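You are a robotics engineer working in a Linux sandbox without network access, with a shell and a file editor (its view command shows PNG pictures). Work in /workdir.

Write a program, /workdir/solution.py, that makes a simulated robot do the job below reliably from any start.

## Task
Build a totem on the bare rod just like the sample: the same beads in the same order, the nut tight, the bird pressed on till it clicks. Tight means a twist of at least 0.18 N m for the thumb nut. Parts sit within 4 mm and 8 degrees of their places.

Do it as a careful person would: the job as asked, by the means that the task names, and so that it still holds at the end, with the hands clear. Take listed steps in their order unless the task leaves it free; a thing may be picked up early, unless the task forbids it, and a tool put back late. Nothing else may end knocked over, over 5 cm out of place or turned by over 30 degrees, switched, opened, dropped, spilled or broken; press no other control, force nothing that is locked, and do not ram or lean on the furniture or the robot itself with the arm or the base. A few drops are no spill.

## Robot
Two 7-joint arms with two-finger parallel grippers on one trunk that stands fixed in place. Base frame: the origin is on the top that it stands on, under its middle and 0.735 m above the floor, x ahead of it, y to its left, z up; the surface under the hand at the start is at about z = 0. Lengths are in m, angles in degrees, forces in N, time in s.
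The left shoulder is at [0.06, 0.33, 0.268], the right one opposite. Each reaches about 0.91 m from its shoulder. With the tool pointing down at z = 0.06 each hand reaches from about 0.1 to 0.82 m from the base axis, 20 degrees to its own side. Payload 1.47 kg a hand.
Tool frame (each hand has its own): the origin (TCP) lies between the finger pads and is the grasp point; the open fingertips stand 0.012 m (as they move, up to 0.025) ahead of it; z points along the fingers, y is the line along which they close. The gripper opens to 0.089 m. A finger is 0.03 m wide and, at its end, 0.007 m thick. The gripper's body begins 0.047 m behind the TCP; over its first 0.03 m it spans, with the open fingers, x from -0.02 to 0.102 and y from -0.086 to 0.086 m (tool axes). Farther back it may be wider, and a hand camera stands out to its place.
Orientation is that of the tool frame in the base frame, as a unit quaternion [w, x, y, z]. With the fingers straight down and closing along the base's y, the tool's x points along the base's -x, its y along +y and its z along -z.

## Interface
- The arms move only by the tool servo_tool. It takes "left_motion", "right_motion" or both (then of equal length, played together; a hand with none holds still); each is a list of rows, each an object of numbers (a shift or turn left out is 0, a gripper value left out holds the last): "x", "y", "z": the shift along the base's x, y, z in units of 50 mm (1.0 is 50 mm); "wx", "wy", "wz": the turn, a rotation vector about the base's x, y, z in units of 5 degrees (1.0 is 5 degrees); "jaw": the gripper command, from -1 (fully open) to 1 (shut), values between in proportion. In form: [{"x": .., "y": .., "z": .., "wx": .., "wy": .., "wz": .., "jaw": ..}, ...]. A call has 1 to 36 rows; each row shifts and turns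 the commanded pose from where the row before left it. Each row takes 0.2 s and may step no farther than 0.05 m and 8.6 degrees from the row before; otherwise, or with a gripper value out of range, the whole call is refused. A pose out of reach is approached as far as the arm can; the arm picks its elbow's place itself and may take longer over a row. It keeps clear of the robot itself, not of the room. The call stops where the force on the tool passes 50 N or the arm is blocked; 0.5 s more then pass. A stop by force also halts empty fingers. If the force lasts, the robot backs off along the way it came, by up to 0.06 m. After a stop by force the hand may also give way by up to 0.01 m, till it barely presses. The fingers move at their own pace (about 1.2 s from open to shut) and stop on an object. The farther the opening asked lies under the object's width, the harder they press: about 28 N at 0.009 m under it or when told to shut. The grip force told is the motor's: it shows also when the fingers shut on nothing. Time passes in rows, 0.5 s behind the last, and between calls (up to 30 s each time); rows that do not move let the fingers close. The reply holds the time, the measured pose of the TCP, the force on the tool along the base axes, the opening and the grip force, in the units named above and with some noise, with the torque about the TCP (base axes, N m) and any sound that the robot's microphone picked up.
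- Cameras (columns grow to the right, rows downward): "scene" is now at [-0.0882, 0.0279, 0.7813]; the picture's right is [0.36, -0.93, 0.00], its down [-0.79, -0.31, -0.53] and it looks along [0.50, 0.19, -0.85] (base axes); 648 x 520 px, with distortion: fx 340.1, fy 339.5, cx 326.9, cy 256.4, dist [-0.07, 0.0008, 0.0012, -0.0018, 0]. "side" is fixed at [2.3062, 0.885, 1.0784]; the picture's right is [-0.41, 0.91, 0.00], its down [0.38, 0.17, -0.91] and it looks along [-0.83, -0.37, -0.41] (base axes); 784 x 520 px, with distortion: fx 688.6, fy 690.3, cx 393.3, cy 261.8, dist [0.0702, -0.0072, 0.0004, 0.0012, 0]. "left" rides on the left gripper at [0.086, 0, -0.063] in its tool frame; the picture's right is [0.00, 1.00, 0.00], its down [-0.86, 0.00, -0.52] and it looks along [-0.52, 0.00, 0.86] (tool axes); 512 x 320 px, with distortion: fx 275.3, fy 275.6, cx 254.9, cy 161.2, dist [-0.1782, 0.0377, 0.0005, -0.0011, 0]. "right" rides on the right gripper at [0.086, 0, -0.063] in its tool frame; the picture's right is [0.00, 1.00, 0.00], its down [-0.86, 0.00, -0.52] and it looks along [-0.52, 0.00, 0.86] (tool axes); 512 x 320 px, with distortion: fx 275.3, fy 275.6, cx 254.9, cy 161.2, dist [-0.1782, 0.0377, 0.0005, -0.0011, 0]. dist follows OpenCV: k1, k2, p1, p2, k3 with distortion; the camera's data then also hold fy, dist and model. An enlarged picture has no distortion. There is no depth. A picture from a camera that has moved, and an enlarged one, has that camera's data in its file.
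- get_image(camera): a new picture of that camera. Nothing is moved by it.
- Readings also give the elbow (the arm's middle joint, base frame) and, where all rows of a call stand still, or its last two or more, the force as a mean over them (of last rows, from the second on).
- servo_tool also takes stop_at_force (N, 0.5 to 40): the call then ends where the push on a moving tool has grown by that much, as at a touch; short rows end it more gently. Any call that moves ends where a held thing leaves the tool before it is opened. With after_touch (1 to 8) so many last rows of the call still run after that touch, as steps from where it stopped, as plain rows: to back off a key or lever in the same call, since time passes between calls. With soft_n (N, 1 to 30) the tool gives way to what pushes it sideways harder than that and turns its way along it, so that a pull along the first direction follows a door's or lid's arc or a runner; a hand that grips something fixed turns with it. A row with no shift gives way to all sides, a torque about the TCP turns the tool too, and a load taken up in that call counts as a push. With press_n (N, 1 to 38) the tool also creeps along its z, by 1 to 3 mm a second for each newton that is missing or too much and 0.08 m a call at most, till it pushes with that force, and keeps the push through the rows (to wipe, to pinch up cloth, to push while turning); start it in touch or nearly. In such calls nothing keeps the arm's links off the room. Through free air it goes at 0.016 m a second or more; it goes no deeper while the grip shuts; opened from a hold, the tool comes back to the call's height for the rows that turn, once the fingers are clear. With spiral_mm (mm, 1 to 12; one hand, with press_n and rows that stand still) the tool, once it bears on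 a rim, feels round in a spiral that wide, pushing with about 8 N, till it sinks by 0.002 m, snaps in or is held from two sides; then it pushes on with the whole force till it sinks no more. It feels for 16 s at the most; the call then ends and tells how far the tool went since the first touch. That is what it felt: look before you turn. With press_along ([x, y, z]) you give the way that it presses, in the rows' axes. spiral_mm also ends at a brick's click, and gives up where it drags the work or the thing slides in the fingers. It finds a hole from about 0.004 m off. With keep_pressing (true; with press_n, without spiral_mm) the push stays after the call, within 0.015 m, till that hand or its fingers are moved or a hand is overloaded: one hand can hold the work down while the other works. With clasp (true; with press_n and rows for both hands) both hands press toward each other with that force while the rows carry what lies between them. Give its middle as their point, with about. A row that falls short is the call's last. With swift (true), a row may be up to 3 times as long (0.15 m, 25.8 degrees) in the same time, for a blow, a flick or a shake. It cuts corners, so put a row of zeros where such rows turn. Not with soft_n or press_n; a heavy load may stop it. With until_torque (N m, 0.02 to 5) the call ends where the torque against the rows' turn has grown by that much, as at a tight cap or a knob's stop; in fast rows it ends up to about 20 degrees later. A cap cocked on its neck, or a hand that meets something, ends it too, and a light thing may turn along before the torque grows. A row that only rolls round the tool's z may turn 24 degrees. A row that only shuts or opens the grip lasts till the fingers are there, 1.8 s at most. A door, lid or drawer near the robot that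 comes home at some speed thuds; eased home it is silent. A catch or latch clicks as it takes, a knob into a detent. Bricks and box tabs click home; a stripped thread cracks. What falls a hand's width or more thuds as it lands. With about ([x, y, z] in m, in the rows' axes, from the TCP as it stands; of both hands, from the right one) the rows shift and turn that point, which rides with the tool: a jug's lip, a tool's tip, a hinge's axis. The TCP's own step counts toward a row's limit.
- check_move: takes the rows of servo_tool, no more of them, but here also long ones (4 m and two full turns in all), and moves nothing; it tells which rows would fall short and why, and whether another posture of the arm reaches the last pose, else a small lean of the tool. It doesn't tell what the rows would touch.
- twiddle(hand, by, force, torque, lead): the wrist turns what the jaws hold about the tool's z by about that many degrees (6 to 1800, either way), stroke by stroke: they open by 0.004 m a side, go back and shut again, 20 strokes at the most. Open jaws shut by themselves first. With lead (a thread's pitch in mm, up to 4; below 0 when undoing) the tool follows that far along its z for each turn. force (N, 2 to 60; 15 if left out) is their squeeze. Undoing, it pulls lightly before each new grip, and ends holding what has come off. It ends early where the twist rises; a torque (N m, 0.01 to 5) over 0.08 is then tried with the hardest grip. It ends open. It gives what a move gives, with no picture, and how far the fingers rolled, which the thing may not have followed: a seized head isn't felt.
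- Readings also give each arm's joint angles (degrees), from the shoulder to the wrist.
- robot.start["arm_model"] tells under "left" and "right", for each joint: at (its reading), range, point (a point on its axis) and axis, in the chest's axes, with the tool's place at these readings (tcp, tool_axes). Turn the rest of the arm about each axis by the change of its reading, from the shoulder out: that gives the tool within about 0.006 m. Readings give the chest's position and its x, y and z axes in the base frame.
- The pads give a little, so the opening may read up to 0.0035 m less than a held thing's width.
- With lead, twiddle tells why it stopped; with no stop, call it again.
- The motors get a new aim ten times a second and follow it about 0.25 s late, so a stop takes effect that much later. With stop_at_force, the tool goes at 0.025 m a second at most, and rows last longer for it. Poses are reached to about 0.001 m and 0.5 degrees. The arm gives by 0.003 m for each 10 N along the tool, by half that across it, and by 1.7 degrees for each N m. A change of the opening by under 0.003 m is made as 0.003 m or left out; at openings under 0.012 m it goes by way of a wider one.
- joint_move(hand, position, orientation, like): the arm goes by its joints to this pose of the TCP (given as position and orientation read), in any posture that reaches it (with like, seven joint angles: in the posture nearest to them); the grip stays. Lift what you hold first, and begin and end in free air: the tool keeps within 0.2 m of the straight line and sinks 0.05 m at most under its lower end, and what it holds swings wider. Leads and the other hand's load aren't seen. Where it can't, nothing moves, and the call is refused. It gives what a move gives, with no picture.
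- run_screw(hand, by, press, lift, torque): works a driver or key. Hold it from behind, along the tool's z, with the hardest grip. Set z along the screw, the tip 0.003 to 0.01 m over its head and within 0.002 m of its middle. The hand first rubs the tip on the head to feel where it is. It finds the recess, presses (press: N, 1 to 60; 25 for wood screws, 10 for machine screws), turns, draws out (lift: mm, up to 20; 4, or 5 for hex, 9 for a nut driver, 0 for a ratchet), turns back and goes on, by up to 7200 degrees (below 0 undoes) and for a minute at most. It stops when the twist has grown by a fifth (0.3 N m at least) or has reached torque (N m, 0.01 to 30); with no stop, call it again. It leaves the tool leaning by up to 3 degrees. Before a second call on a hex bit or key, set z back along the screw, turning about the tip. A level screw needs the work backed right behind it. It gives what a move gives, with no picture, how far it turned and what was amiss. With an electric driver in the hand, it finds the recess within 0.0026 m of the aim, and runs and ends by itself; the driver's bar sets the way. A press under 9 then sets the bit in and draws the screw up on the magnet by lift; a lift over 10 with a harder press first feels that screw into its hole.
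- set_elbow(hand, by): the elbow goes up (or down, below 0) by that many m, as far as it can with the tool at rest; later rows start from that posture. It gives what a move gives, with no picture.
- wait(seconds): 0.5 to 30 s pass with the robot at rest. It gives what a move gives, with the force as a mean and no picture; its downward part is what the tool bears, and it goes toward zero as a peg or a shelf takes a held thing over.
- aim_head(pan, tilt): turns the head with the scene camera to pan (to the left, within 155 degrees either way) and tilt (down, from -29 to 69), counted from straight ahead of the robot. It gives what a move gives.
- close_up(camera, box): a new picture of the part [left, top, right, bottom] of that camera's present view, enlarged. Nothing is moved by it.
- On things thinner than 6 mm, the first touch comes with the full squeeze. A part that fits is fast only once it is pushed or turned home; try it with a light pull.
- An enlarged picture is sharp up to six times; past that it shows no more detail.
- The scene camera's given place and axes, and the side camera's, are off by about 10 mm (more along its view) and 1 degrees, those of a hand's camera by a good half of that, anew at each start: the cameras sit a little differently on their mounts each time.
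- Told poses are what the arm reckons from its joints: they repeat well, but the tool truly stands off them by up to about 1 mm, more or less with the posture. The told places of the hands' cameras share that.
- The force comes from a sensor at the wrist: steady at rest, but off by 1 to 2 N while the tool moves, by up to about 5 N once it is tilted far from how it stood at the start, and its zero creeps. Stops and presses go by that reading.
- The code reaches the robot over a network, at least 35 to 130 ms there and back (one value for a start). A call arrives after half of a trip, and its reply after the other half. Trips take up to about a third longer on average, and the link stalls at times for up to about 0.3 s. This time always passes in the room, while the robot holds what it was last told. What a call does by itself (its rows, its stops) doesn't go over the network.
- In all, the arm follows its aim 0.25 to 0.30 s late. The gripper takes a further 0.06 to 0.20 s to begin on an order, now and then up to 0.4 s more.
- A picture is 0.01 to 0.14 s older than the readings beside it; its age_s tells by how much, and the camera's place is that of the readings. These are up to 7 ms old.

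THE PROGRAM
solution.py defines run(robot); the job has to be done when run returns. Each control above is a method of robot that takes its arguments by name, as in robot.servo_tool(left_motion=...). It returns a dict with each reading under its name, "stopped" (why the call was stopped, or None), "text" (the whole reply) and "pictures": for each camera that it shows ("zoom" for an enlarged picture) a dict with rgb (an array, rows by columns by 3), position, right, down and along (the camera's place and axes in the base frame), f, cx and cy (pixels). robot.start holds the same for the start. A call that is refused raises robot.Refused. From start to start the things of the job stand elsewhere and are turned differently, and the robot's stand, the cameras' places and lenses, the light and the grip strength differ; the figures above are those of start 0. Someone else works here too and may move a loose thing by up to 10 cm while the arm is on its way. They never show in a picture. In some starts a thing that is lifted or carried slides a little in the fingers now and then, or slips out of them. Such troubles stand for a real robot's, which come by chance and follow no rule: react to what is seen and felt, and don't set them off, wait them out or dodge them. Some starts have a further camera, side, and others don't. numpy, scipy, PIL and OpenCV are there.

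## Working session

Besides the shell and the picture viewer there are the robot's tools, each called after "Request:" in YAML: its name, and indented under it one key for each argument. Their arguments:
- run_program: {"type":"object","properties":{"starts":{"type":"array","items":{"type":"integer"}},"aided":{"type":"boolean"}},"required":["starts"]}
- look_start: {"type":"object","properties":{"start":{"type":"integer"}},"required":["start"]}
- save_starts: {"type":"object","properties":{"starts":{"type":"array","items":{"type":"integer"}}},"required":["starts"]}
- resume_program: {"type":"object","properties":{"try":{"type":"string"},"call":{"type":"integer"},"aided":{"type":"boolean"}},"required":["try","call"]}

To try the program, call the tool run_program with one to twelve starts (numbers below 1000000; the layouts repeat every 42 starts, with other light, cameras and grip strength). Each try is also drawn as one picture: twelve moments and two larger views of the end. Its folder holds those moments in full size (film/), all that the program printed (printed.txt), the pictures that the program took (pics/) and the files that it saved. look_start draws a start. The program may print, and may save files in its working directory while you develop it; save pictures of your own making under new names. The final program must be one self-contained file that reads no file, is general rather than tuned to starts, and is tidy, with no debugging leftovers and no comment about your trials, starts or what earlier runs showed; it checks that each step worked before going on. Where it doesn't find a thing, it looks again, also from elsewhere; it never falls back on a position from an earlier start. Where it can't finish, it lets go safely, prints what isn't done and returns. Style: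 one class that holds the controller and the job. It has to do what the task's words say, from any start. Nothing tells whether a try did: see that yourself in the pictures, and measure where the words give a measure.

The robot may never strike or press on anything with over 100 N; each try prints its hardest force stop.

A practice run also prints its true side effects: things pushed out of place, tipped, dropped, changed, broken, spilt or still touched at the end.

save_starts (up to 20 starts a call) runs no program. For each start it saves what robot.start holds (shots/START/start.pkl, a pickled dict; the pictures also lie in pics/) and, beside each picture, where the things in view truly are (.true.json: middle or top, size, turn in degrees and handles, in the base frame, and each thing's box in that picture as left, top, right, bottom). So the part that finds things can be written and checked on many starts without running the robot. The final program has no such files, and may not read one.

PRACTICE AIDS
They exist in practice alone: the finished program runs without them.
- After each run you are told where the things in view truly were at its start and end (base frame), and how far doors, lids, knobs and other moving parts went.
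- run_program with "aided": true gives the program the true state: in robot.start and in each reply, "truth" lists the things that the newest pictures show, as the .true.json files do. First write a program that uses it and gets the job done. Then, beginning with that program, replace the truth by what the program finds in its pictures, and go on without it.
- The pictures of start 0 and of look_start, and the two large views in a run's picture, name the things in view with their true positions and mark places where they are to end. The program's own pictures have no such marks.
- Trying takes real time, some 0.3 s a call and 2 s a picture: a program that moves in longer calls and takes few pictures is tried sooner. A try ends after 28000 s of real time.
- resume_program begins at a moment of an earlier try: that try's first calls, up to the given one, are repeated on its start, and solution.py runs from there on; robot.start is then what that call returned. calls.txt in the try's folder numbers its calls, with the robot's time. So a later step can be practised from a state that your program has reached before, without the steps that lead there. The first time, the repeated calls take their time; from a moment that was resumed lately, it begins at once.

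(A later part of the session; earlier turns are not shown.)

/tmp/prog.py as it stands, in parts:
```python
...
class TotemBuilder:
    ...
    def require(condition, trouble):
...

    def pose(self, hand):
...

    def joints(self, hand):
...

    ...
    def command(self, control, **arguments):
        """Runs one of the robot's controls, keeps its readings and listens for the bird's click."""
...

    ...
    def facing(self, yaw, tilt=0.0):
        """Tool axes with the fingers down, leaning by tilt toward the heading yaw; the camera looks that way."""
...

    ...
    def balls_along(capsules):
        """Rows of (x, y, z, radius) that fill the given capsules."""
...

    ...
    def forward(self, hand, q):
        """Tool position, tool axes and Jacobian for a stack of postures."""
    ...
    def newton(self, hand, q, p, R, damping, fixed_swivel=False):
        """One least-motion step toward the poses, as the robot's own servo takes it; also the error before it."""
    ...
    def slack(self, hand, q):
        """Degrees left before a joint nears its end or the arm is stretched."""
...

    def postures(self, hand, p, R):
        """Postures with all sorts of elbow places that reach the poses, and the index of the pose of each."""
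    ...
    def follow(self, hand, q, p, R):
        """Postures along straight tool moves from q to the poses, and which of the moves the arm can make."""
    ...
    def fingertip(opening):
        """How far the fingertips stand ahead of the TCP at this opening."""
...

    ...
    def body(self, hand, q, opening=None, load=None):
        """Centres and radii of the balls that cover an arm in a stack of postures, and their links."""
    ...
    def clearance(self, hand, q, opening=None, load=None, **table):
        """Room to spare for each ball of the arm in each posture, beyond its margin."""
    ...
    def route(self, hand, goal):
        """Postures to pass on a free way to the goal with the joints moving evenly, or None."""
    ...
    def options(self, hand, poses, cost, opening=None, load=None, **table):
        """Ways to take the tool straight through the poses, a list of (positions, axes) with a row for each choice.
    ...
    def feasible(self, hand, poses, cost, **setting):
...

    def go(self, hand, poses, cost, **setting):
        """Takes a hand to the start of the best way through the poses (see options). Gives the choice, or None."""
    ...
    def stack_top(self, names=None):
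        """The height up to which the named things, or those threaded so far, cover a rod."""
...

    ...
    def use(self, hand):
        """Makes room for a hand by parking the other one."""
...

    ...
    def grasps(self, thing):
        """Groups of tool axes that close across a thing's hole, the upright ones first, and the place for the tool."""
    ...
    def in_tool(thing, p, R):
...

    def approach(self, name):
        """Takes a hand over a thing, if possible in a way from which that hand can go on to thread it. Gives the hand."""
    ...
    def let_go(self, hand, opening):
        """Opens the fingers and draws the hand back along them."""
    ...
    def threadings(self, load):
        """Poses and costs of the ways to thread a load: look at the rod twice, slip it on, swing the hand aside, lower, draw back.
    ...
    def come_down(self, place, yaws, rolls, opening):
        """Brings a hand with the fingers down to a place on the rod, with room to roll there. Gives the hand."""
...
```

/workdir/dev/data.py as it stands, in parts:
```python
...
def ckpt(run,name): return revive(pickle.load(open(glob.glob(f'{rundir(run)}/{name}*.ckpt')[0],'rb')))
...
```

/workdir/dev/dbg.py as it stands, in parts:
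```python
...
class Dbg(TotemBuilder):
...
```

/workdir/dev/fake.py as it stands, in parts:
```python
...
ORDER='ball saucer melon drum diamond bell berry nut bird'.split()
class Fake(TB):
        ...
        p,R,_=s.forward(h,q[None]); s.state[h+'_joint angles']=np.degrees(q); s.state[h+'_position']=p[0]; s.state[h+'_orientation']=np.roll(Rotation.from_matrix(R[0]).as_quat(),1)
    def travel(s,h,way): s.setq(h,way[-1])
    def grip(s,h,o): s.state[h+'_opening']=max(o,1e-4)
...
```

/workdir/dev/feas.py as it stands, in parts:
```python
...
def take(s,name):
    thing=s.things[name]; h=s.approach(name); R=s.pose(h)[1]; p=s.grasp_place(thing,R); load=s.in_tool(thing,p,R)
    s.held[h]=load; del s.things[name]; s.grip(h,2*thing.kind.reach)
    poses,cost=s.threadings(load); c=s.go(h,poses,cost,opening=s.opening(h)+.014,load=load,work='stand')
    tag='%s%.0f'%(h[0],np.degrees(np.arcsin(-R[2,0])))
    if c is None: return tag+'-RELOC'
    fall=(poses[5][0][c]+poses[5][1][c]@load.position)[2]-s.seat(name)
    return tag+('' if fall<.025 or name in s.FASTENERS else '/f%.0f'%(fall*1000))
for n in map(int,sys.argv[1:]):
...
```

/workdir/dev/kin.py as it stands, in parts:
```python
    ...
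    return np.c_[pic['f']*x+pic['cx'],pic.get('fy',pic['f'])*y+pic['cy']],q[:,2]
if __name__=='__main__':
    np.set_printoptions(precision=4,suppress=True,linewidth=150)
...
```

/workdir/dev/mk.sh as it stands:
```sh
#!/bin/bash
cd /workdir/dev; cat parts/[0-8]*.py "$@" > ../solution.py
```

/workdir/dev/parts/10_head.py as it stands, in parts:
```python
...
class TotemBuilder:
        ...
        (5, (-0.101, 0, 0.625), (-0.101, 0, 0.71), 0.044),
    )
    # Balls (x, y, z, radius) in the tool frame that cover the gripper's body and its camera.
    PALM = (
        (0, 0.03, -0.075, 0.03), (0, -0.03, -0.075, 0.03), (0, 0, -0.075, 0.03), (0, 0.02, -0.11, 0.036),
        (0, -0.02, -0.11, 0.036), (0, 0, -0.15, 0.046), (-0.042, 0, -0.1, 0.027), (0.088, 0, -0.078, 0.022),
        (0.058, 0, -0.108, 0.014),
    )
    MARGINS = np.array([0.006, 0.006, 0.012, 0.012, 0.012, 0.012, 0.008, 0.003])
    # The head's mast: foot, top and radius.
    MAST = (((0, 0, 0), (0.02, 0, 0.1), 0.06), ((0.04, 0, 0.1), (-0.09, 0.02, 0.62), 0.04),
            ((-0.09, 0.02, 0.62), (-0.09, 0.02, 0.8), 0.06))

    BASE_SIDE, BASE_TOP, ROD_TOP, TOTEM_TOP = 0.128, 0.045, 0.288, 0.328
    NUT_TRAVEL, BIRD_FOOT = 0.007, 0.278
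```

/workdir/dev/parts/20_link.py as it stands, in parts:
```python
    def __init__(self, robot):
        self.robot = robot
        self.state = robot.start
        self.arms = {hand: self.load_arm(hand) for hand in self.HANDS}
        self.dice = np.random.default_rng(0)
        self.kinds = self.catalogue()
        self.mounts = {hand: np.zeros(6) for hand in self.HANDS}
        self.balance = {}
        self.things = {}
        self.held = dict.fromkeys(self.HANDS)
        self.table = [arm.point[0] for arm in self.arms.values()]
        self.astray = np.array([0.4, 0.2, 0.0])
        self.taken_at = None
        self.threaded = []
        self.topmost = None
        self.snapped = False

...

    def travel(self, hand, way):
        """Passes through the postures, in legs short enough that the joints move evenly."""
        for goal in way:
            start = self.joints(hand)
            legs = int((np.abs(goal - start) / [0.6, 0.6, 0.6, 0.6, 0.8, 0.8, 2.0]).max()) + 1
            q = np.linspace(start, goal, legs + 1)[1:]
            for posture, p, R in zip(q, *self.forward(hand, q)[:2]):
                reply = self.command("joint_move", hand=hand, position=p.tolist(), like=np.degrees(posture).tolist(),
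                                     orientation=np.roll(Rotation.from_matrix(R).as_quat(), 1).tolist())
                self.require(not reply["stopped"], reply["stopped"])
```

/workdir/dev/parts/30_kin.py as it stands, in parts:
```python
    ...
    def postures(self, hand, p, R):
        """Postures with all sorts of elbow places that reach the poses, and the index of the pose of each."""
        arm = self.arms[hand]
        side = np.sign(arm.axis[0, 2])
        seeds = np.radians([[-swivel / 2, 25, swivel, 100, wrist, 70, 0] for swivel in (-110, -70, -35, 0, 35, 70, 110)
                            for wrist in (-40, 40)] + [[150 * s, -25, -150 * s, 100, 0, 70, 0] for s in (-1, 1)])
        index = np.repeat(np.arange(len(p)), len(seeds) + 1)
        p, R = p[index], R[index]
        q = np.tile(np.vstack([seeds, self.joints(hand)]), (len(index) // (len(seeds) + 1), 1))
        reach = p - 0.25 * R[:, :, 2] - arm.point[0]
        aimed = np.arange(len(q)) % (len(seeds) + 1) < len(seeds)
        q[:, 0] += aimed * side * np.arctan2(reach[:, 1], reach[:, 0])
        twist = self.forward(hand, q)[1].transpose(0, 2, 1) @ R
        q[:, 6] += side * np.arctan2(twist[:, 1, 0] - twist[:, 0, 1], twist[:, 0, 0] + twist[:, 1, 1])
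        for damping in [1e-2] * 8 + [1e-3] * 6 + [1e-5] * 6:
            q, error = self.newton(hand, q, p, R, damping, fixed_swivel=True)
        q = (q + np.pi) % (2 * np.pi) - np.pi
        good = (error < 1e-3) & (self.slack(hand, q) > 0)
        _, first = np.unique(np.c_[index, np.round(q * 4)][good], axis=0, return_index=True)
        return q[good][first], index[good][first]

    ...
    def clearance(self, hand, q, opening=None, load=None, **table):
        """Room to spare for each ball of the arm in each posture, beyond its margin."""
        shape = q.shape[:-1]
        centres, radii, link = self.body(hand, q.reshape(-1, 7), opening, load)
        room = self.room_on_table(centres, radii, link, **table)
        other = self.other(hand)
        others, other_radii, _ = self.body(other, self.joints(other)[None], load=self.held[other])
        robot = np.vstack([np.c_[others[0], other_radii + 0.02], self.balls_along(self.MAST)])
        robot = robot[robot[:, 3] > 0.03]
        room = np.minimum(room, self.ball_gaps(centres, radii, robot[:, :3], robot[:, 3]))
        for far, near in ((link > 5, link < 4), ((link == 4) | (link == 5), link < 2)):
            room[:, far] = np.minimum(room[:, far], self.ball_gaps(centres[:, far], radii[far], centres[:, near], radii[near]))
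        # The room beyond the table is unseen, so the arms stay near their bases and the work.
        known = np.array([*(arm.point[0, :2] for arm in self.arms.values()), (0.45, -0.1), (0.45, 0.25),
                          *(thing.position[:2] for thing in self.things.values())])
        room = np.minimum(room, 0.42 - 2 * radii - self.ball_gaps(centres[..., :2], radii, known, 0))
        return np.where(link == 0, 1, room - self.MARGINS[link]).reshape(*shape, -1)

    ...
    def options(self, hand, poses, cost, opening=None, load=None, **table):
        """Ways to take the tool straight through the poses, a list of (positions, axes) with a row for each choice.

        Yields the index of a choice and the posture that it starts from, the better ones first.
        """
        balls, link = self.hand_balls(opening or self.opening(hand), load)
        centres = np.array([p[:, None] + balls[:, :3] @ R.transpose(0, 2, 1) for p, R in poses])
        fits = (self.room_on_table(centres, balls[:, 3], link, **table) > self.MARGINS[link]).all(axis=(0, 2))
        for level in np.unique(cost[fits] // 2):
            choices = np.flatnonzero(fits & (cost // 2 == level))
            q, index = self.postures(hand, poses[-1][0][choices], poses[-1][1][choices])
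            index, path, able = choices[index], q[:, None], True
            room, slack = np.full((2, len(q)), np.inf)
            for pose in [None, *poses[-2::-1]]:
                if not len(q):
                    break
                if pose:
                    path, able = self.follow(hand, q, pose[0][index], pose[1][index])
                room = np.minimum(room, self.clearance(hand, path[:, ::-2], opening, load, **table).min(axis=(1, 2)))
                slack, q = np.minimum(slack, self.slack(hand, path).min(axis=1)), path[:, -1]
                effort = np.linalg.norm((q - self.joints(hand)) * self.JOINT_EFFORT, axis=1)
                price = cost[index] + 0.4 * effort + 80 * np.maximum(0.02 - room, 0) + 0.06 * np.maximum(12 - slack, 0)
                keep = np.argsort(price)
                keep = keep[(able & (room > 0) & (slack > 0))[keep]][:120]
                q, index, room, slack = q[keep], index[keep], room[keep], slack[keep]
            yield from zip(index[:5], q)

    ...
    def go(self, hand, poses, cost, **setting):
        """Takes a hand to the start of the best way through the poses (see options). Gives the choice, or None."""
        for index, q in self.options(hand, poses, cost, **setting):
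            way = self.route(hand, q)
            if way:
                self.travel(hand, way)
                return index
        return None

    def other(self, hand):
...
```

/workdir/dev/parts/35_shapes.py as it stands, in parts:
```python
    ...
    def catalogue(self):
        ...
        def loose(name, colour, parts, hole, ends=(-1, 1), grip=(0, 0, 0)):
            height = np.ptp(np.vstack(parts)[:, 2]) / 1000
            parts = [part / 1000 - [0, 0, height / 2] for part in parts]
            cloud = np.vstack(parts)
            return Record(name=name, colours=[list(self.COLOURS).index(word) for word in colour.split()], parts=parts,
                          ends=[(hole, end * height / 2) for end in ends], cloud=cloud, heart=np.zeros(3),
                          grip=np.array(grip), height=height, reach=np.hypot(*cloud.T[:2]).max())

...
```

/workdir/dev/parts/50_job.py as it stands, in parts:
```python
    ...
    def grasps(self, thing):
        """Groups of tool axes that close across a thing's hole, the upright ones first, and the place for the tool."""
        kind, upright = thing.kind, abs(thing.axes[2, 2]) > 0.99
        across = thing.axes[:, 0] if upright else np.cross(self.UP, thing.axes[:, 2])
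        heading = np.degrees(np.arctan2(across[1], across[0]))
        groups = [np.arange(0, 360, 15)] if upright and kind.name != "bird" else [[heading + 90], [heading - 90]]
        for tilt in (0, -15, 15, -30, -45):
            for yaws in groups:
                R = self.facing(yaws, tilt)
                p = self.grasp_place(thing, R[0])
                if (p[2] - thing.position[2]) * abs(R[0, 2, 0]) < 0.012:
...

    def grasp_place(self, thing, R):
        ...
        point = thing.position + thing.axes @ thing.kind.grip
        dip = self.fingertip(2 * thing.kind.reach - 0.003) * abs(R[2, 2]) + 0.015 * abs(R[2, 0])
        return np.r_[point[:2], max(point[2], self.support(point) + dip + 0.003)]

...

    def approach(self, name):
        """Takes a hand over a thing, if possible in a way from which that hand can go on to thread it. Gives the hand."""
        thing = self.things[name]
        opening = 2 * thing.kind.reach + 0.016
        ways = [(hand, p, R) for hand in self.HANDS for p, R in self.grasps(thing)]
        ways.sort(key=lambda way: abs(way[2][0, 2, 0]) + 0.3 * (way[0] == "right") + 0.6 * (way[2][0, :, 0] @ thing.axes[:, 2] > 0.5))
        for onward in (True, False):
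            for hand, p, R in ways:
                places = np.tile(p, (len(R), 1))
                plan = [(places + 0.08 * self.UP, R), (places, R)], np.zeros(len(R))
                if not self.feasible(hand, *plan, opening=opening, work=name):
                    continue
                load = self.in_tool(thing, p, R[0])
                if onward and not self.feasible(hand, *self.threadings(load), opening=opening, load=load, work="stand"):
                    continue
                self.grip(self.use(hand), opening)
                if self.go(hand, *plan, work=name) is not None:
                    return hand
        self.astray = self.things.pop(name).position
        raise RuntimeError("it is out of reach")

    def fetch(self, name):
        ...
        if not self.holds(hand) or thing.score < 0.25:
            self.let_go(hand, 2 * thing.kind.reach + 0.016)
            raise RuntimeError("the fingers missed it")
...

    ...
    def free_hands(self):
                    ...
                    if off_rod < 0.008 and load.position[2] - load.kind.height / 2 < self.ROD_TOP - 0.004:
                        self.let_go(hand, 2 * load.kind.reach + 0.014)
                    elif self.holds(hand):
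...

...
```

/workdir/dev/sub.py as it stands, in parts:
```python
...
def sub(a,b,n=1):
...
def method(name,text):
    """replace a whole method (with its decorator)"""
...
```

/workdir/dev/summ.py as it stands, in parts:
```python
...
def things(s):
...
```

```bash
cd /workdir/dev; cat > diag.py <<'E'
from fake import *
def why(s,name,hand,p,R,opening,work):
    q,idx=s.postures(hand,np.tile(p,(len(R),1)),R)
    if not len(q): return 'no IK'
    path,able=s.follow(hand,q,np.tile(p+.08*s.UP,(len(q),1)),R[idx])
    c=s.clearance(hand,path,opening,None,work=work).min(axis=1); sl=s.slack(hand,path).min(axis=1)
    link=s.body(hand,q[:1],opening)[2]
    sc=np.minimum(c.min(1),np.where(able,1,-1)); b=np.argsort(-sc)[:2]
    return ' | '.join('yaw %.0f room %.0f link %d slack %.0f able %d'%(np.degrees(np.arctan2(-R[idx[i]][0,1],R[idx[i]][1,1])),1000*c[i].min(),link[c[i].argmin()],sl[i],able[i]) for i in b)
if __name__=='__main__':
  for n,name in ((0,'nut'),(1,'drum'),(11,'bird'),(40,'bird'),(41,'bird')):
    s=Fake(n)
    for k in ORDER[:ORDER.index(name)]: s.things.pop(k,0); s.threaded.append(k)
    t=s.things[name]; print(n,name,t.position,s.things['stand'].position,s.things['sample'].position)
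    for hand in s.HANDS:
        for p,R in s.grasps(t):
            if name=='bird' and (hand=='right' or abs(R[0,2,0])>.3): continue
            print('   ',hand,'%.0f'%np.degrees(np.arcsin(-R[0,2,0])),why(s,name,hand,p,R,2*t.kind.reach+.016,name))
E
python3 diag.py; python3 - <<'E'
import sys; sys.path.insert(0,'/workdir/dev')
from fake import *
s=Fake(0); print(np.degrees(s.arms['left'].range).T)
E
```

```text
0 nut [0.226 0.185 0.007] [0.339 0.158 0.   ] [0.105 0.196 0.   ]
    left 0 no IK
    left -15 yaw -60 room -1 link 1 slack 1 able 1 | yaw -45 room -15 link 5 slack 3 able 1
    left 15 yaw 90 room 2 link 4 slack 1 able 1 | yaw 90 room 2 link 4 slack 1 able 1
    right 0 yaw -150 room 14 link 7 slack 55 able 1 | yaw 30 room 11 link 6 slack 23 able 1
    right -15 yaw -135 room 6 link 5 slack 11 able 1 | yaw -135 room 6 link 5 slack 41 able 1
    right 15 yaw 45 room 6 link 5 slack 23 able 1 | yaw 45 room 6 link 5 slack 11 able 1
1 drum [0.186 0.327 0.015] [0.334 0.337 0.   ] [0.048 0.491 0.   ]
    left 0 no IK
    left -15 no IK
    left 15 no IK
    left -30 no IK
    left -45 no IK
    right 0 yaw -135 room -67 link 5 slack 25 able 1 | yaw -150 room -67 link 5 slack 25 able 1
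    right -15 yaw -30 room -30 link 6 slack 11 able 1 | yaw -30 room -30 link 6 slack 44 able 1
    right 15 yaw 165 room -28 link 6 slack 11 able 1 | yaw 165 room -28 link 6 slack 37 able 1
    right -30 yaw -60 room -19 link 6 slack 54 able 1 | yaw -60 room -19 link 6 slack 11 able 1
    right -45 yaw -75 room -19 link 6 slack 50 able 1 | yaw -75 room -19 link 6 slack 19 able 1
11 bird [ 0.457  -0.086   0.0128] [0.423 0.144 0.   ] [0.415 0.409 0.   ]
    left 0 yaw -48 room -4 link 7 slack -1 able 1 | yaw -48 room -4 link 7 slack -3 able 1
    left 0 yaw 132 room -4 link 7 slack 62 able 1 | yaw 132 room -4 link 7 slack 11 able 1
    left -15 yaw -48 room -5 link 7 slack 12 able 1 | yaw -48 room -5 link 7 slack 9 able 1
    left -15 yaw 132 room -5 link 7 slack 11 able 1 | yaw 132 room -5 link 7 slack 46 able 1
    left 15 yaw -48 room -5 link 7 slack 5 able 1 | yaw -48 room -5 link 7 slack 8 able 1
    left 15 yaw 132 room -5 link 7 slack 11 able 1 | yaw 132 room -5 link 7 slack 33 able 1
40 bird [0.622  0.083  0.0128] [0.504 0.158 0.   ] [0.397 0.442 0.   ]
    left 0 yaw 23 room -31 link 5 slack 45 able 1 | yaw 23 room -34 link 4 slack 28 able 1
    left 0 yaw -157 room -31 link 5 slack 57 able 1 | yaw -157 room -34 link 4 slack 32 able 1
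    left -15 yaw 23 room -2 link 7 slack 19 able 1 | yaw 23 room -2 link 7 slack 36 able 1
    left -15 yaw -157 room -11 link 4 slack 32 able 1 | yaw -157 room -11 link 4 slack 34 able 1
    left 15 yaw 23 room -45 link 5 slack 61 able 1 | yaw 23 room -48 link 4 slack 21 able 1
    left 15 yaw -157 room -2 link 7 slack 44 able 1 | yaw -157 room -2 link 7 slack 43 able 1
41 bird [0.567  0.078  0.0128] [0.474 0.163 0.   ] [0.309 0.407 0.   ]
    left 0 yaw -12 room -34 link 4 slack 3 able 1 | yaw -12 room -34 link 4 slack 3 able 1
    left 0 yaw 168 room -34 link 4 slack 40 able 1 | yaw 168 room -34 link 4 slack 38 able 1
    left -15 yaw -12 room -3 link 7 slack 7 able 1 | yaw -12 room -8 link 4 slack -1 able 1
    left -15 yaw 168 room -16 link 5 slack 42 able 1 | yaw 168 room -16 link 5 slack 40 able 1
    left 15 yaw -12 room -16 link 5 slack 8 able 1 | yaw -12 room -16 link 5 slack 8 able 1
    left 15 yaw 168 room -3 link 7 slack 55 able 1 | yaw 168 room -3 link 7 slack 54 able 1
[[-175. -116. -175.   -3. -175.  -95. -175.]
 [ 175.  118.  175.  181.  175.  178.  175.]]
```

```bash
cd /workdir/dev; cat > /tmp/a.py <<'E'
from diag import *
s=Fake(7)
for k in ORDER[:8]: s.things.pop(k,0); s.threaded.append(k)
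p=s.things['stand'].position+[0,0,.286]; print(p)
for dz in (0,.03,.06):
    yaws=np.arange(0,360,20.); R=s.facing(yaws)
    q,idx=s.postures('left',np.tile(p+[0,0,dz],(len(R),1)),R)
    c=s.clearance('left',q,.046,None,work='stand'); link=s.body('left',q[:1],.046)[2]
    print(dz,len(q))
    for i in range(len(q)):
        if yaws[idx[i]]%60==0: print('  ',yaws[idx[i]],np.degrees(q[i]).round(),round(s.slack('left',q[i])),round(1000*c[i].min()),link[c[i].argmin()])
# random restart IK for layout 1 drum
s=Fake(1)
for k in ORDER[:3]: s.things.pop(k,0); s.threaded.append(k)
t=s.things['drum']; rng=np.random.default_rng(0)
for p,R in s.grasps(t):
    N=4000; i=rng.integers(len(R),size=N); lo,hi=s.arms['left'].range.T; q=rng.uniform(lo,hi,(N,7))
    for d in [1e-2]*15+[1e-3]*8+[1e-5]*8: q,e=s.newton('left',q,np.tile(p,(N,1)),R[i],d)
    q=(q+np.pi)%(2*np.pi)-np.pi; sl=s.slack('left',q); g=(e<1e-3)&(sl>-12)
    print('tilt %.0f'%np.degrees(np.arcsin(-R[0,2,0])),(e<1e-3).sum(),g.sum())
    if g.any():
        q=q[g]; c=s.clearance('left',q,.056,None,work='drum'); sl=sl[g]
        for b in np.argsort(-np.minimum(c.min(1)*1000,sl))[:3]: print('    ',np.degrees(q[b]).round(),round(sl[b]),round(1000*c[b].min()),link[c[b].argmin()])
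E
PYTHONPATH=.:$PYTHONPATH python3 /tmp/a.py
```

```text
[0.271 0.357 0.286]
0 80
   0.0 [-132.   69.  150.  147.  -28.   98. -149.] 11 38 6
   0.0 [-89. -85.  35. 144.  39. 114. 113.] 17 -41 3
   0.0 [  75.  -85.  -35.  144.  -39.  114. -127.] 17 13 3
   0.0 [ 118.   69. -150.  147.   28.   98.  134.] 11 -28 2
   60.0 [-132.   69.  150.  147.  -28.   98.  -89.] 11 42 6
   60.0 [  -7.  -55.    0.  149.   -0.   86. -127.] 18 42 6
   60.0 [ 74. -85. -35. 144. -39. 114. -67.] 17 13 3
   120.0 [-132.   69.  150.  147.  -28.   98.  -29.] 11 42 6
   120.0 [ -89.  -85.   35.  144.   39.  114. -127.] 17 -41 3
   120.0 [ -7. -55.   0. 149.  -0.  86. -67.] 18 42 6
   120.0 [ 74. -85. -35. 144. -39. 114.  -7.] 17 13 3
   120.0 [ 118.   69. -150.  147.   28.   98. -106.] 11 -28 2
   180.0 [-132.   69.  150.  147.  -28.   98.   31.] 11 42 6
   180.0 [-89. -85.  35. 144.  39. 114. -67.] 17 -41 3
   180.0 [ -7. -55.   0. 149.  -0.  86.  -7.] 18 42 6
   180.0 [ 74. -85. -35. 144. -39. 114.  53.] 17 13 3
   180.0 [ 118.   69. -150.  147.   28.   98.  -46.] 11 -28 2
   240.0 [-132.   69.  150.  147.  -28.   98.   91.] 11 42 6
   240.0 [-89. -85.  35. 144.  39. 114.  -7.] 17 -41 3
   240.0 [ -7. -55.   0. 149.  -0.  86.  53.] 18 42 6
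   240.0 [ 75. -85. -35. 144. -39. 114. 113.] 17 13 3
   240.0 [ 118.   69. -150.  147.   28.   98.   14.] 11 -28 2
   300.0 [-132.   69.  150.  147.  -28.   98.  151.] 10 42 6
   300.0 [-89. -85.  35. 144.  39. 114.  53.] 17 -41 3
   300.0 [ -7. -55.   0. 149.  -0.  86. 113.] 18 42 6
   300.0 [ 118.   69. -150.  147.   28.   98.   74.] 11 -28 2
0.03 48
   0.0 [-124.   70.  150.  141.  -29.  105. -143.] 11 56 1
   0.0 [ 109.   70. -150.  141.   29.  105.  129.] 11 -33 2
   60.0 [-124.   70.  150.  141.  -29.  105.  -83.] 11 56 1
   60.0 [  -7.  -54.    0.  143.   -0.   90. -127.] 24 72 6
   120.0 [-124.   70.  150.  141.  -29.  105.  -23.] 11 56 1
   120.0 [ -7. -54.   0. 143.  -0.  90. -67.] 24 72 6
   120.0 [ 109.   70. -150.  141.   29.  105. -111.] 11 -33 2
   180.0 [-124.   70.  150.  141.  -29.  105.   37.] 11 56 1
   180.0 [ -7. -54.   0. 143.  -0.  90.  -7.] 24 72 6
   180.0 [ 109.   70. -150.  141.   29.  105.  -51.] 11 -33 2
   240.0 [-124.   70.  150.  141.  -29.  105.   97.] 11 56 1
   240.0 [ -7. -54.   0. 143.  -0.  90.  53.] 24 72 6
   240.0 [ 109.   70. -150.  141.   29.  105.    9.] 11 -33 2
   300.0 [-124.   70.  150.  141.  -29.  105.  157.] 4 56 1
   300.0 [ -7. -54.   0. 143.  -0.  90. 113.] 24 72 6
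   300.0 [ 109.   70. -150.  141.   29.  105.   69.] 11 -33 2
0.06 49
   0.0 [-111.   73.  150.  134.  -31.  113. -135.] 11 33 1
   0.0 [  97.   73. -150.  134.   31.  114.  120.] 11 -29 3
   60.0 [-111.   73.  150.  134.  -31.  113.  -75.] 11 33 1
   60.0 [  -7.  -52.    0.  138.   -0.   94. -127.] 29 102 6
   120.0 [-111.   73.  150.  134.  -31.  113.  -14.] 11 33 1
   120.0 [ -7. -52.   0. 138.  -0.  94. -67.] 29 102 6
   120.0 [  96.   73. -150.  134.   32.  114. -120.] 11 -29 3
   180.0 [-111.   73.  150.  134.  -31.  113.   46.] 11 33 1
   180.0 [ -7. -52.   0. 138.  -0.  94.  -7.] 29 102 6
   180.0 [  96.   73. -150.  134.   32.  114.  -60.] 11 -29 3
   240.0 [-111.   73.  150.  134.  -31.  113.  106.] 11 33 1
   240.0 [ -7. -52.   0. 138.  -0.  94.  53.] 29 102 6
   240.0 [  96.   73. -150.  134.   32.  114.   -0.] 11 -29 3
   300.0 [ -7. -52.   0. 138.  -0.  94. 113.] 29 102 6
   300.0 [  97.   73. -150.  134.   31.  114.   60.] 11 -29 3
tilt 0 2071 713
     [ 138.   12. -147.  169. -162.  -22.  110.] -2 2 4
     [ 43. -12. -33. 169. 163. -22.  87.] -2 6 7
     [ 137.   12. -146.  169. -162.  -22.   34.] -2 1 4
tilt -15 3413 600
     [ 137.  -10. -112.  160.  153.  -33.    6.] 7 8 6
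     [-47.  13.  74. 161. 150. -34.  11.] 6 6 5
     [-48.  13.  74. 161. 150. -34.  11.] 6 6 5
tilt 15 3434 540
     [ 122.  -21.  -99.  160.  144.  -38. -151.] 7 8 6
     [ -61.   27.   86.  162.  137.  -42. -143.] 5 5 5
     [ -55.   17.   77.  160.  148.  -36. -157.] 4 8 6
tilt -30 3693 918
     [-17.  27.  49. 151. 145. -48.  22.] 16 17 6
     [  19.   27.  -49.  152. -144.  -48.  -21.] 15 18 6
     [  26.   31.  -58.  153. -139.  -51.  -28.] 14 18 6
tilt -45 3609 1020
     [ 30.  33.  22. 148. 145. -52.  13.] 16 12 7
     [ 17.  35.  25. 143. 148. -55.  14.] 13 9 7
     [  3.  41.  40. 145. 140. -60.  25.] 21 9 7
```

```bash
cd /workdir/dev; cat > /tmp/g.py <<'E'
from sub import *
sub('''        self.mounts = {hand: np.zeros(6) for hand in self.HANDS}
''','''        self.care = 1.0
        self.mounts = {hand: np.zeros(6) for hand in self.HANDS}
''')
sub('''    MARGINS = np.array(''','''    # The room that each link keeps, which the controller's care halves where nothing else reaches.
    MARGINS = np.array(''')
sub('''                            for wrist in (-40, 40)] + [[150 * s, -25, -150 * s, 100, 0, 70, 0] for s in (-1, 1)])
''','''                            for wrist in (-40, 40)] + [[150 * s, -25, -150 * s, 100, 0, 70, 0] for s in (-1, 1)]
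                           + [[-swivel / 2, 25, swivel, 140, np.copysign(145, swivel), -45, 0] for swivel in (-70, -35, 35, 70)])
''')
sub('''        others, other_radii, _ = self.body(other, self.joints(other)[None], load=self.held[other])
        robot = np.vstack([np.c_[others[0], other_radii + 0.02], self.balls_along(self.MAST)])
        robot = robot[robot[:, 3] > 0.03]
''','''        others, other_radii, other_link = self.body(other, self.joints(other)[None], load=self.held[other])
        others = np.c_[others[0], other_radii + 0.02 * self.care * (other_link > 0)][other_radii > 0.01]
        robot = np.vstack([others, self.balls_along(self.MAST)])
''')
sub('''room - self.MARGINS[link]).reshape''','''room - self.care * self.MARGINS[link]).reshape''')
sub('''**table) > self.MARGINS[link]).all''','''**table) > self.care * self.MARGINS[link]).all''')
sub('''            if way:
                self.travel(hand, way)
                return index
''','''            if way and self.travel(hand, way):
                return index
''')
method('travel','''    def travel(self, hand, way):
        """Passes through the postures, in legs short enough that the joints move evenly. False if the robot refuses one."""
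        for goal in way:
            start = self.joints(hand)
            legs = int((np.abs(goal - start) / [0.6, 0.6, 0.6, 0.6, 0.8, 0.8, 2.0]).max()) + 1
            q = np.linspace(start, goal, legs + 1)[1:]
            for posture, p, R in zip(q, *self.forward(hand, q)[:2]):
                try:
                    reply = self.command("joint_move", hand=hand, position=p.tolist(), like=np.degrees(posture).tolist(),
                                         orientation=np.roll(Rotation.from_matrix(R).as_quat(), 1).tolist())
                except self.robot.Refused:
                    return False
                self.require(not reply["stopped"], reply["stopped"])
        return True
''')
sub('''grip=np.array(grip), height=height, reach=np.hypot(*cloud.T[:2]).max())''','''grip=np.array(grip), height=height, reach=np.hypot(*cloud.T[:2]).max(),
                          width=2 * np.abs(cloud[:, 0] - grip[0]).max())''')
method('approach','''    def approach(self, name):
        """Takes a hand over a thing, if possible in a way from which that hand can go on to thread it. Gives the hand."""
        thing = self.things[name]
        ways = [(hand, p, R) for hand in self.HANDS for p, R in self.grasps(thing)]
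        ways.sort(key=lambda way: abs(way[2][0, 2, 0]) + 0.3 * (way[0] == "right") + 0.6 * (way[2][0, :, 0] @ thing.axes[:, 2] > 0.5))
        for care, onward in ((1, True), (1, False), (0.5, True), (0.5, False)):
            self.care, opening = care, thing.kind.width + 0.004 + 0.012 * care
            for hand, p, R in ways:
                places = np.tile(p, (len(R), 1))
                plan = [(places + 0.08 * self.UP, R), (places, R)], np.zeros(len(R))
                if not self.feasible(hand, *plan, opening=opening, work=name):
                    continue
                load = self.in_tool(thing, p, R[0])
                if onward and not self.feasible(hand, *self.threadings(load), opening=opening, load=load, work="stand"):
                    continue
                self.grip(self.use(hand), opening)
                if self.go(hand, *plan, work=name) is not None:
                    return hand
        raise RuntimeError("it is out of reach")
''')
sub('''self.fingertip(2 * thing.kind.reach - 0.003)''','''self.fingertip(thing.kind.width - 0.003)''')
sub('''self.let_go(hand, 2 * thing.kind.reach + 0.016)''','''self.let_go(hand, thing.kind.width + 0.012)''')
sub('''self.let_go(hand, 2 * load.kind.reach + 0.014)''','''self.let_go(hand, load.kind.width + 0.014)''')
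sub('''(0, -15, 15, -30, -45):''','''(0, -15, 15, -30, -45, 30):''')
E
PYTHONPATH=.:$PYTHONPATH python3 /tmp/g.py; sed -i 's/def travel(s,h,way): s.setq(h,way\[-1\])/def travel(s,h,way): s.setq(h,way[-1]); return True/' fake.py; sed -i "s/    tag='%s%.0f'%(h\[0\],np.degrees(np.arcsin(-R\[2,0\])))/    tag='%s%d'%(h[0],round(np.degrees(np.arcsin(-R[2,0]))))+('' if s.care==1 else 'T')/; s/fall<.025 or/fall<.025+.03*(name=='diamond') or/" feas.py
python3 feas.py 0 1 7 11 40 41
cat > /tmp/a.py <<'E'
from diag import *
s=Fake(7)
for k in ORDER[:8]: s.things.pop(k,0); s.threaded.append(k)
p=s.things['stand'].position+[0,0,.286]; yaws=np.arange(0,360,20.); P=np.tile(p,(18,1))
for rolls in ((0,75,150),(0,50,100),(0,)):
    poses = [(P + 0.06 * s.UP, s.facing(yaws))] + [(P, s.facing(yaws - roll)) for roll in rolls]
    o=list(s.options('left',poses,0*yaws,opening=.046,work='stand')); print(rolls,[(i,np.degrees(q).round(),s.route('left',q) is not None) for i,q in o])
q,idx=s.postures('left',p[None],s.facing([180.])); 
for qq in q: print(np.degrees(qq).round(),np.degrees(s.follow('left',qq[None],p[None],s.facing([255.]))[0][0,-1]).round())
E
PYTHONPATH=.:$PYTHONPATH python3 /tmp/a.py; grep -n "twidd" ../runs/037_start5/log.txt | cut -c1-250; grep -n -B2 -A3 twiddle ../runs/037_start5/calls.txt | cut -c1-200
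```

```text
0 nut:l-15T 63s
1 drum:l-45/f35 bird:l-15 48s
7 TIGHTEN-FAIL 15s
11 bird:l0T 15s
40 bird:l-15 22s
41  20s
(0, 75, 150) [(np.int64(8), array([ 29., -57., -19., 137., -16.,  98.,  -4.]), True), (np.int64(9), array([ 29., -57., -19., 137., -16.,  98.,  16.]), True), (np.int64(7), array([ 29., -57., -19., 137., -16.,  98., -24.]), True), (np.int64(10), array([ 29., -57., -19., 137., -16.,  98.,  36.]), True), (np.int64(11), array([ 29., -57., -19., 137., -16.,  98.,  56.]), True)]
(0, 50, 100) [(np.int64(10), array([-40., -56.,  17., 137.,  14.,  98.,  -9.]), True), (np.int64(11), array([-40., -56.,  17., 137.,  14.,  98.,  11.]), True), (np.int64(9), array([-40., -56.,  17., 137.,  14.,  98., -29.]), True), (np.int64(12), array([-40., -56.,  17., 137.,  14.,  98.,  31.]), True), (np.int64(8), array([-40., -56.,  17., 137.,  14.,  98., -49.]), True)]
(0,) [(np.int64(9), array([ -7., -52.,   0., 138.,  -0.,  94.,  -7.]), True), (np.int64(10), array([ -7., -52.,   0., 138.,  -0.,  94.,  13.]), True), (np.int64(8), array([ -7., -52.,   0., 138.,  -0.,  94., -27.]), True), (np.int64(11), array([ -7., -52.,   0., 138.,  -0.,  94.,  33.]), True), (np.int64(7), array([ -7., -52.,   0., 138.,  -0.,  94., -47.]), True)]
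[-132.   69.  150.  147.  -28.   98.   31.] [-156.   59.  161.  148.  -16.   90.   89.]
[-89. -85.  35. 144.  39. 114. -67.] [-112.  -99.   32.  141.   43.  131.  -11.]
[ -7. -55.   0. 149.  -0.  86.  -7.] [-31. -58.  15. 149.  12.  88.  52.]
[ 74. -85. -35. 144. -39. 114.  53.] [ 52. -71. -31. 146. -30. 100. 110.]
[ 118.   69. -150.  147.   28.   98.  -46.] [  95.   83. -145.  144.   38.  112.   11.]
123:[312 507]    twidd l [0.4612, 0.1664, 0.2886] F [1.0, 0.4, 0.6] T [-0.07, 0.16, 0.0] o 0.0428 0.0  ['fingers rolled: 1100.0', 'strokes: 7']
124:[313 571]    twidd l [0.4613, 0.1665, 0.2843] F [0.8, 0.1, 0.3] T [-0.02, 0.13, 0.0] o 0.0417 0.0  ['fingers rolled: 900.0', 'strokes: 6']
125:[314 596]    twidd l [0.4617, 0.1665, 0.2836] F [0.7, -0.2, 0.0] T [0.04, 0.11, 0.0] o 0.0417 0.0 the twist at the wrist rose to the torque asked for ['fingers rolled: 146.0', 'strokes: 3', 'stopped: the twist at the wrist rose to the torque aske
310-310 438.7 s joint_move
311-311 441.7 s servo_tool
312:312 507.2 s twiddle
313:313 570.6 s twiddle
314:314 596.2 s twiddle
315-315 597.4 s servo_tool
316-316 598.6 s servo_tool
317-317 600.7 s servo_tool
```

```bash
cd /workdir/dev; cat > /tmp/a.py <<'E'
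from diag import *
for s in (ckpt('037_start49','*_tighten'),):
  p=s.things['stand'].position+[0,0,s.stack_top()+.019]; yaws=np.arange(0,360,20.); P=np.tile(p,(18,1)); s.care=1; print(p,np.degrees(s.joints('left')).round(),s.pose('left')[0])
  for rolls in ((0,75,150),(0,50,100),(0,)):
    poses = [(P + 0.06 * s.UP, s.facing(yaws))] + [(P, s.facing(yaws - roll)) for roll in rolls]
    o=list(s.options('left',poses,0*yaws,opening=.046,work='stand')); print(rolls,[(int(i),np.degrees(q).round(),s.route('left',q) is not None) for i,q in o])
  q,idx=s.postures('left',P,s.facing(yaws-150)); print(len(q))
  for roll in (75,0):
    path,able=s.follow('left',q,P[idx],s.facing(yaws-roll)[idx]); q=path[:,-1]
    c=s.clearance('left',path,.046,None,work='stand').min(axis=(1,2)); print(able.sum(),(c>0).sum(),(s.slack('left',path).min(1)>0).sum(),((c>0)&(s.slack('left',path).min(1)>0)).sum())
E
PYTHONPATH=.:$PYTHONPATH python3 /tmp/a.py; tail -12 ../runs/037_start49/log.txt | cut -c1-200; cat ../runs/037_start49/printed.txt | tail -5
```

```text
[0.2697 0.3569 0.293 ] [-10. -50.   2. 132.   1.  98.  72.] [0.2702 0.3534 0.3763]
(0, 75, 150) []
(0, 50, 100) [(14, array([-41., -56.,  17., 136.,  14.,  99.,  71.]), True), (15, array([-41., -56.,  17., 136.,  14.,  99.,  91.]), True), (13, array([-41., -56.,  17., 136.,  14.,  99.,  51.]), True), (16, array([-41., -56.,  17., 136.,  14.,  99., 111.]), True), (12, array([-41., -56.,  17., 136.,  14.,  99.,  31.]), True)]
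(0,) [(13, array([ -7., -52.,  -0., 136.,  -0.,  95.,  73.]), True), (12, array([ -7., -52.,  -0., 136.,  -0.,  95.,  53.]), True), (14, array([ -7., -52.,  -0., 136.,  -0.,  95.,  93.]), True), (11, array([ -7., -52.,  -0., 136.,  -0.,  95.,  33.]), True), (15, array([ -7., -52.,  -0., 136.,  -0.,  95., 113.]), True)]
52
52 36 43 29
52 16 24 0
[327 471]   load 327 0.79 slide -0.7 turn 0.8 o 0.03 16.4 err [-2.2  0.3 -1.8] tilt 0
[327 471] ==== CKPT thread cpu 51
[332 476]   load 332 0.78 slide -0.9 turn 1.3 o 0.03 16.8 err [-1.5 -1.4 -0.9] tilt 0
[332 476]   tip 330 0.73 [-0.1 -0.  -1.1] lean -0 err [-0.4 -0.2 -1.2] REL(tool) [1.4 0.9 0.3]
[335 480]    servo l [0.2704, 0.3565, 0.3163] F [0.2, 0.3, 0.5] T [-0.04, 0.04, 0.02] o 0.03 17.1 stopped in row 7 (left hand): FORCE 
[336 481]    servo l [0.2703, 0.3565, 0.3163] F [0.1, 0.3, 0.8] T [-0.03, 0.03, 0.01] o 0.03 16.7 stopped in row 4 (left hand): FORCE 
[337 488]    servo l [0.2702, 0.3545, 0.2959] F [-0.2, 0.1, 0.8] T [0.01, -0.01, 0.02] o 0.03 16.6 stopped in row 2 (left hand): it sank and bears again, or is held from two sides; the commanded pose 
[338 489]    servo l [0.2702, 0.3545, 0.2959] F [0.2, 0.1, 0.7] T [0.01, -0.01, 0.01] o 0.03 16.8 stopped in row 3 (left hand): FORCE 
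[338 489]   let go, above seat 7 lean -1 F [0.2 0.1 0.7]
[341 491]   on_rod nut 341 True 0.64 [-0.3 -0.5  7.7]
[341 491] ==== CKPT tighten cpu 52
[345 498] end cpu 52
The melon: the lift was stopped.
The drum: it found no way there; nothing moved.
The totem is not done: no hand reaches the top of the rod. On the rod: ball, saucer, melon, drum, diamond, bell, berry, nut.
```

```bash
cd /workdir/dev; cat r_x.py | head -20; cat > r_x.py <<'E'
def run(robot):
    s=Dbg(robot,resume='/workdir/runs/037_start49/341_tighten.ckpt'); s.care=1
    seat = s.things["stand"].position + (s.stack_top() + 0.012) * s.UP
    hand = s.come_down(seat + s.NUT_TRAVEL * s.UP, np.arange(0, 360, 20.0), (0, 50, 100), 0.046)
    def show(t): R=s.pose(hand)[1]; print(t,s.state['t'],s.state[hand+'_joint angles'],s.state[hand+'_elbow'],round(np.degrees(np.arctan2(-R[0,1],R[1,1]))),s.state['text'].split('\n')[-2:])
    show('start')
    for by in (60,100,140,300,1800,1800):
        r=s.command("twiddle", hand=hand, by=by, force=15, torque=0.26, lead=1.25); show(by)
        if r['stopped']: print(r['stopped']); break
    s.let_go(hand,.05)
E
./mk.sh dbg.py r_x.py
```

```text
class X(Dbg):
    def swivel(s,hand,spin):
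        s.shift(hand,np.zeros(3),spin,about=(s.pose(hand)[1]@s.held[hand].position).tolist(),soft_n=2); s.log('  axis',s.pose(hand)[1][:,2],s.pose(hand)[1][:,1],s.carried(hand).position)
    def slide(s,hand,height,free):
        for force in (5,8):
            gap=s.carried(hand).position[2]-height
            if abs(gap)<.003: return
            s.shift(hand,-gap*s.UP,step=.005,stop_at_force=force,soft_n=2); s.log('  axis',s.pose(hand)[1][:,2],s.pose(hand)[1][:,1],s.carried(hand).position,height)
def run(robot):
    b=X(robot,resume='/workdir/runs/034_start31/66_thread.ckpt'); b.verbose=True; h='left'
    b.grip(h,b.opening(h)-.004)
    b.thread(h); b.let_go(h,b.opening(h)+.014); b.on_rod('ball',b.look(h)); b.log(b.truth['stand'])
    b.mount('saucer'); b.log(b.truth['stand'])
```

Request:
resume_program:
  try: "037_start49"
  call: 341

```text
start 49: the program ran to its end; ended at 525 s after 9 calls; force stops 0; side effects: none; picture: runs/038_start49/film.png
truly, at the start (base frame, m): totem stand middle [0.271, 0.357, 0.144], turned -9.0 degrees; ball bead middle [0.604, 0.087, 0.02], turned -54.0 degrees; saucer bead middle [0.443, 0.5, 0.009], turned 20.0 degrees; melon bead middle [0.476, 0.408, 0.018], turned 150.0 degrees; drum bead middle [0.311, 0.144, 0.015], turned 113.0 degrees; diamond bead middle [0.451, 0.295, 0.015], turned -90.0 degrees; bell bead middle [0.548, 0.57, 0.017], turned -52.0 degrees; berry bead middle [0.298, 0.507, 0.014], turned -66.0 degrees; thumb nut middle [0.606, 0.368, 0.007], turned 72.0 degrees; bird finial middle [0.34, 0.603, 0.012], turned -172.0 degrees; barrel bead middle [0.47, 0.14, 0.023], turned 90.0 degrees; sample totem middle [0.173, 0.551, 0.163], turned 77.0 degrees; cone bead middle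 [0.56, 0.24, 0.016], turned 90.0 degrees
truly, at the end (base frame, m): totem stand middle [0.27, 0.357, 0.144], turned -9.0 degrees; ball bead middle [0.271, 0.358, 0.065], turned -85.0 degrees; saucer bead middle [0.269, 0.356, 0.094], turned 18.0 degrees; melon bead middle [0.271, 0.356, 0.121], turned 66.0 degrees; drum bead middle [0.269, 0.357, 0.154], turned -159.0 degrees; diamond bead middle [0.271, 0.357, 0.184], turned -96.0 degrees; bell bead middle [0.27, 0.357, 0.216], turned -95.0 degrees; berry bead middle [0.086, -0.223, 0.014], turned -130.0 degrees; thumb nut middle [0.27, 0.357, 0.273], turned 134.0 degrees; bird finial middle [0.34, 0.603, 0.012], turned -172.0 degrees; sample totem middle [0.258, 0.51, 0.174], turned 43.0 degrees
start 494.0 [-38.3, -59.3, 18.4, 147.2, 15.7, 90.7, 71.7] [-0.1071, 0.177, 0.4611] -80 ['chest axes: [[1.0, 0.0, 0.0], [0.0, 1.0, 0.0], [0.0, 0.0, 1.0]]', 'head pan, tilt: [32.8, 56.9]']
60 500.8 [-15.4, -55.1, 5.1, 147.7, 4.1, 87.2, 27.4] [-0.142, 0.2699, 0.478] -140 ['fingers rolled: 60.0', 'strokes: 1']
100 508.8 [16.6, -57.2, -14.5, 147.4, -12.1, 88.9, -51.3] [-0.146, 0.4051, 0.4701] 120 ['fingers rolled: 100.0', 'strokes: 2']
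140 517.3 [56.6, -73.2, -31.8, 144.8, -31.5, 103.6, -161.9] [-0.064, 0.5691, 0.3949] -20 ['fingers rolled: 140.0', 'strokes: 2']
300 522.3 [98.2, -98.8, -30.4, 139.7, -42.7, 131.9, -176.3] [0.1289, 0.62, 0.2679] -68 ['fingers rolled: 40.0', 'strokes: 1']
the arm was blocked; the commanded pose is now the measured one
```

```bash
cd /workdir; ls runs | tail -3; ls runs/038_start49 runs/038_start49/film; cat runs/038_start49/printed.txt | cut -c1-220; tail -12 runs/038_start49/calls.txt; cat runs/038_start49/log.txt | cut -c1-220; grep -n "berry" runs/037_start49/log.txt | cut -c1-200; python3 -c "import ast;ast.parse(open('solution.py').read());print('solution parses')"; grep -c "self.care" dev/parts/*.py
```

```text
037_start54
037_start55
038_start49
runs/038_start49:
calls.txt
film
film.png
log.txt
printed.txt
solution.py

runs/038_start49/film:
00_0s.png
01_25s.png
02_55s.png
03_80s.png
04_106s.png
05_136s.png
06_170s.png
07_216s.png
08_272s.png
09_341s.png
10_423s.png
11_525s.png
start 494.0 [-38.3, -59.3, 18.4, 147.2, 15.7, 90.7, 71.7] [-0.1071, 0.177, 0.4611] -80 ['chest axes: [[1.0, 0.0, 0.0], [0.0, 1.0, 0.0], [0.0, 0.0, 1.0]]', 'head pan, tilt: [32.8, 56.9]']
60 500.8 [-15.4, -55.1, 5.1, 147.7, 4.1, 87.2, 27.4] [-0.142, 0.2699, 0.478] -140 ['fingers rolled: 60.0', 'strokes: 1']
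100 508.8 [16.6, -57.2, -14.5, 147.4, -12.1, 88.9, -51.3] [-0.146, 0.4051, 0.4701] 120 ['fingers rolled: 100.0', 'strokes: 2']
140 517.3 [56.6, -73.2, -31.8, 144.8, -31.5, 103.6, -161.9] [-0.064, 0.5691, 0.3949] -20 ['fingers rolled: 140.0', 'strokes: 2']
300 522.3 [98.2, -98.8, -30.4, 139.7, -42.7, 131.9, -176.3] [0.1289, 0.62, 0.2679] -68 ['fingers rolled: 40.0', 'strokes: 1']
the arm was blocked; the commanded pose is now the measured one
339 486.9 s servo_tool
340 487.0 s get_image
341 488.5 s servo_tool
342 489.3 s servo_tool
343 490.9 s joint_move
344 494.0 s servo_tool
345 500.8 s twiddle
346 508.8 s twiddle
347 517.3 s twiddle
348 522.3 s twiddle
349 523.8 s servo_tool
350 525.0 s servo_tool
[345 501]    twidd l [0.2712, 0.3571, 0.2927] F [0.4, 0.1, 0.3] T [0.0, 0.05, 0.01] o 0.042 0.1  ['fingers rolled: 60.0', 'strokes: 1']
[346 509]    twidd l [0.2717, 0.3565, 0.2923] F [0.3, 0.3, 0.3] T [-0.04, 0.05, 0.01] o 0.042 0.0  ['fingers rolled: 100.0', 'strokes: 2']
[347 517]    twidd l [0.2696, 0.3568, 0.2927] F [0.4, -0.2, 0.1] T [0.04, 0.05, 0.01] o 0.042 0.2  ['fingers rolled: 140.0', 'strokes: 2']
[348 522]    twidd l [0.27, 0.3577, 0.2926] F [0.0, -1.5, 1.8] T [0.06, 0.07, 0.0] o 0.0276 27.0 the arm was blocked; the commanded pose is now the measured one ['the left forearm leant on something, up to 24 N', 'stoppe
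[349 524]    servo l [0.27, 0.3577, 0.2925] F [0.3, 0.2, 0.5] T [-0.01, 0.04, 0.0] o 0.0499 0.1  ['the left forearm leant on something, up to 7 N']
[350 525]    servo l [0.2696, 0.358, 0.3725] F [0.3, 0.4, 0.3] T [-0.03, 0.05, 0.0] o 0.0499 0.0  ['the left forearm leant on something, up to 10 N']
2:[54 100] read 54 ball saucer melon drum diamond bell berry
3:[62 114] read 62 ball saucer melon drum diamond bell berry
96:[284 421] ==== CKPT berry cpu 47
97:[288 428] approach berry left tilt 0 cpu 1
104:[314 456]   on_rod berry 314 True 0.74 [-0.  -0.1  0. ]
solution parses
dev/parts/10_head.py:0
dev/parts/15_kinds.py:0
dev/parts/20_link.py:1
dev/parts/30_kin.py:3
dev/parts/35_shapes.py:0
dev/parts/40_sight.py:0
dev/parts/50_job.py:1
dev/parts/90_run.py:0
```

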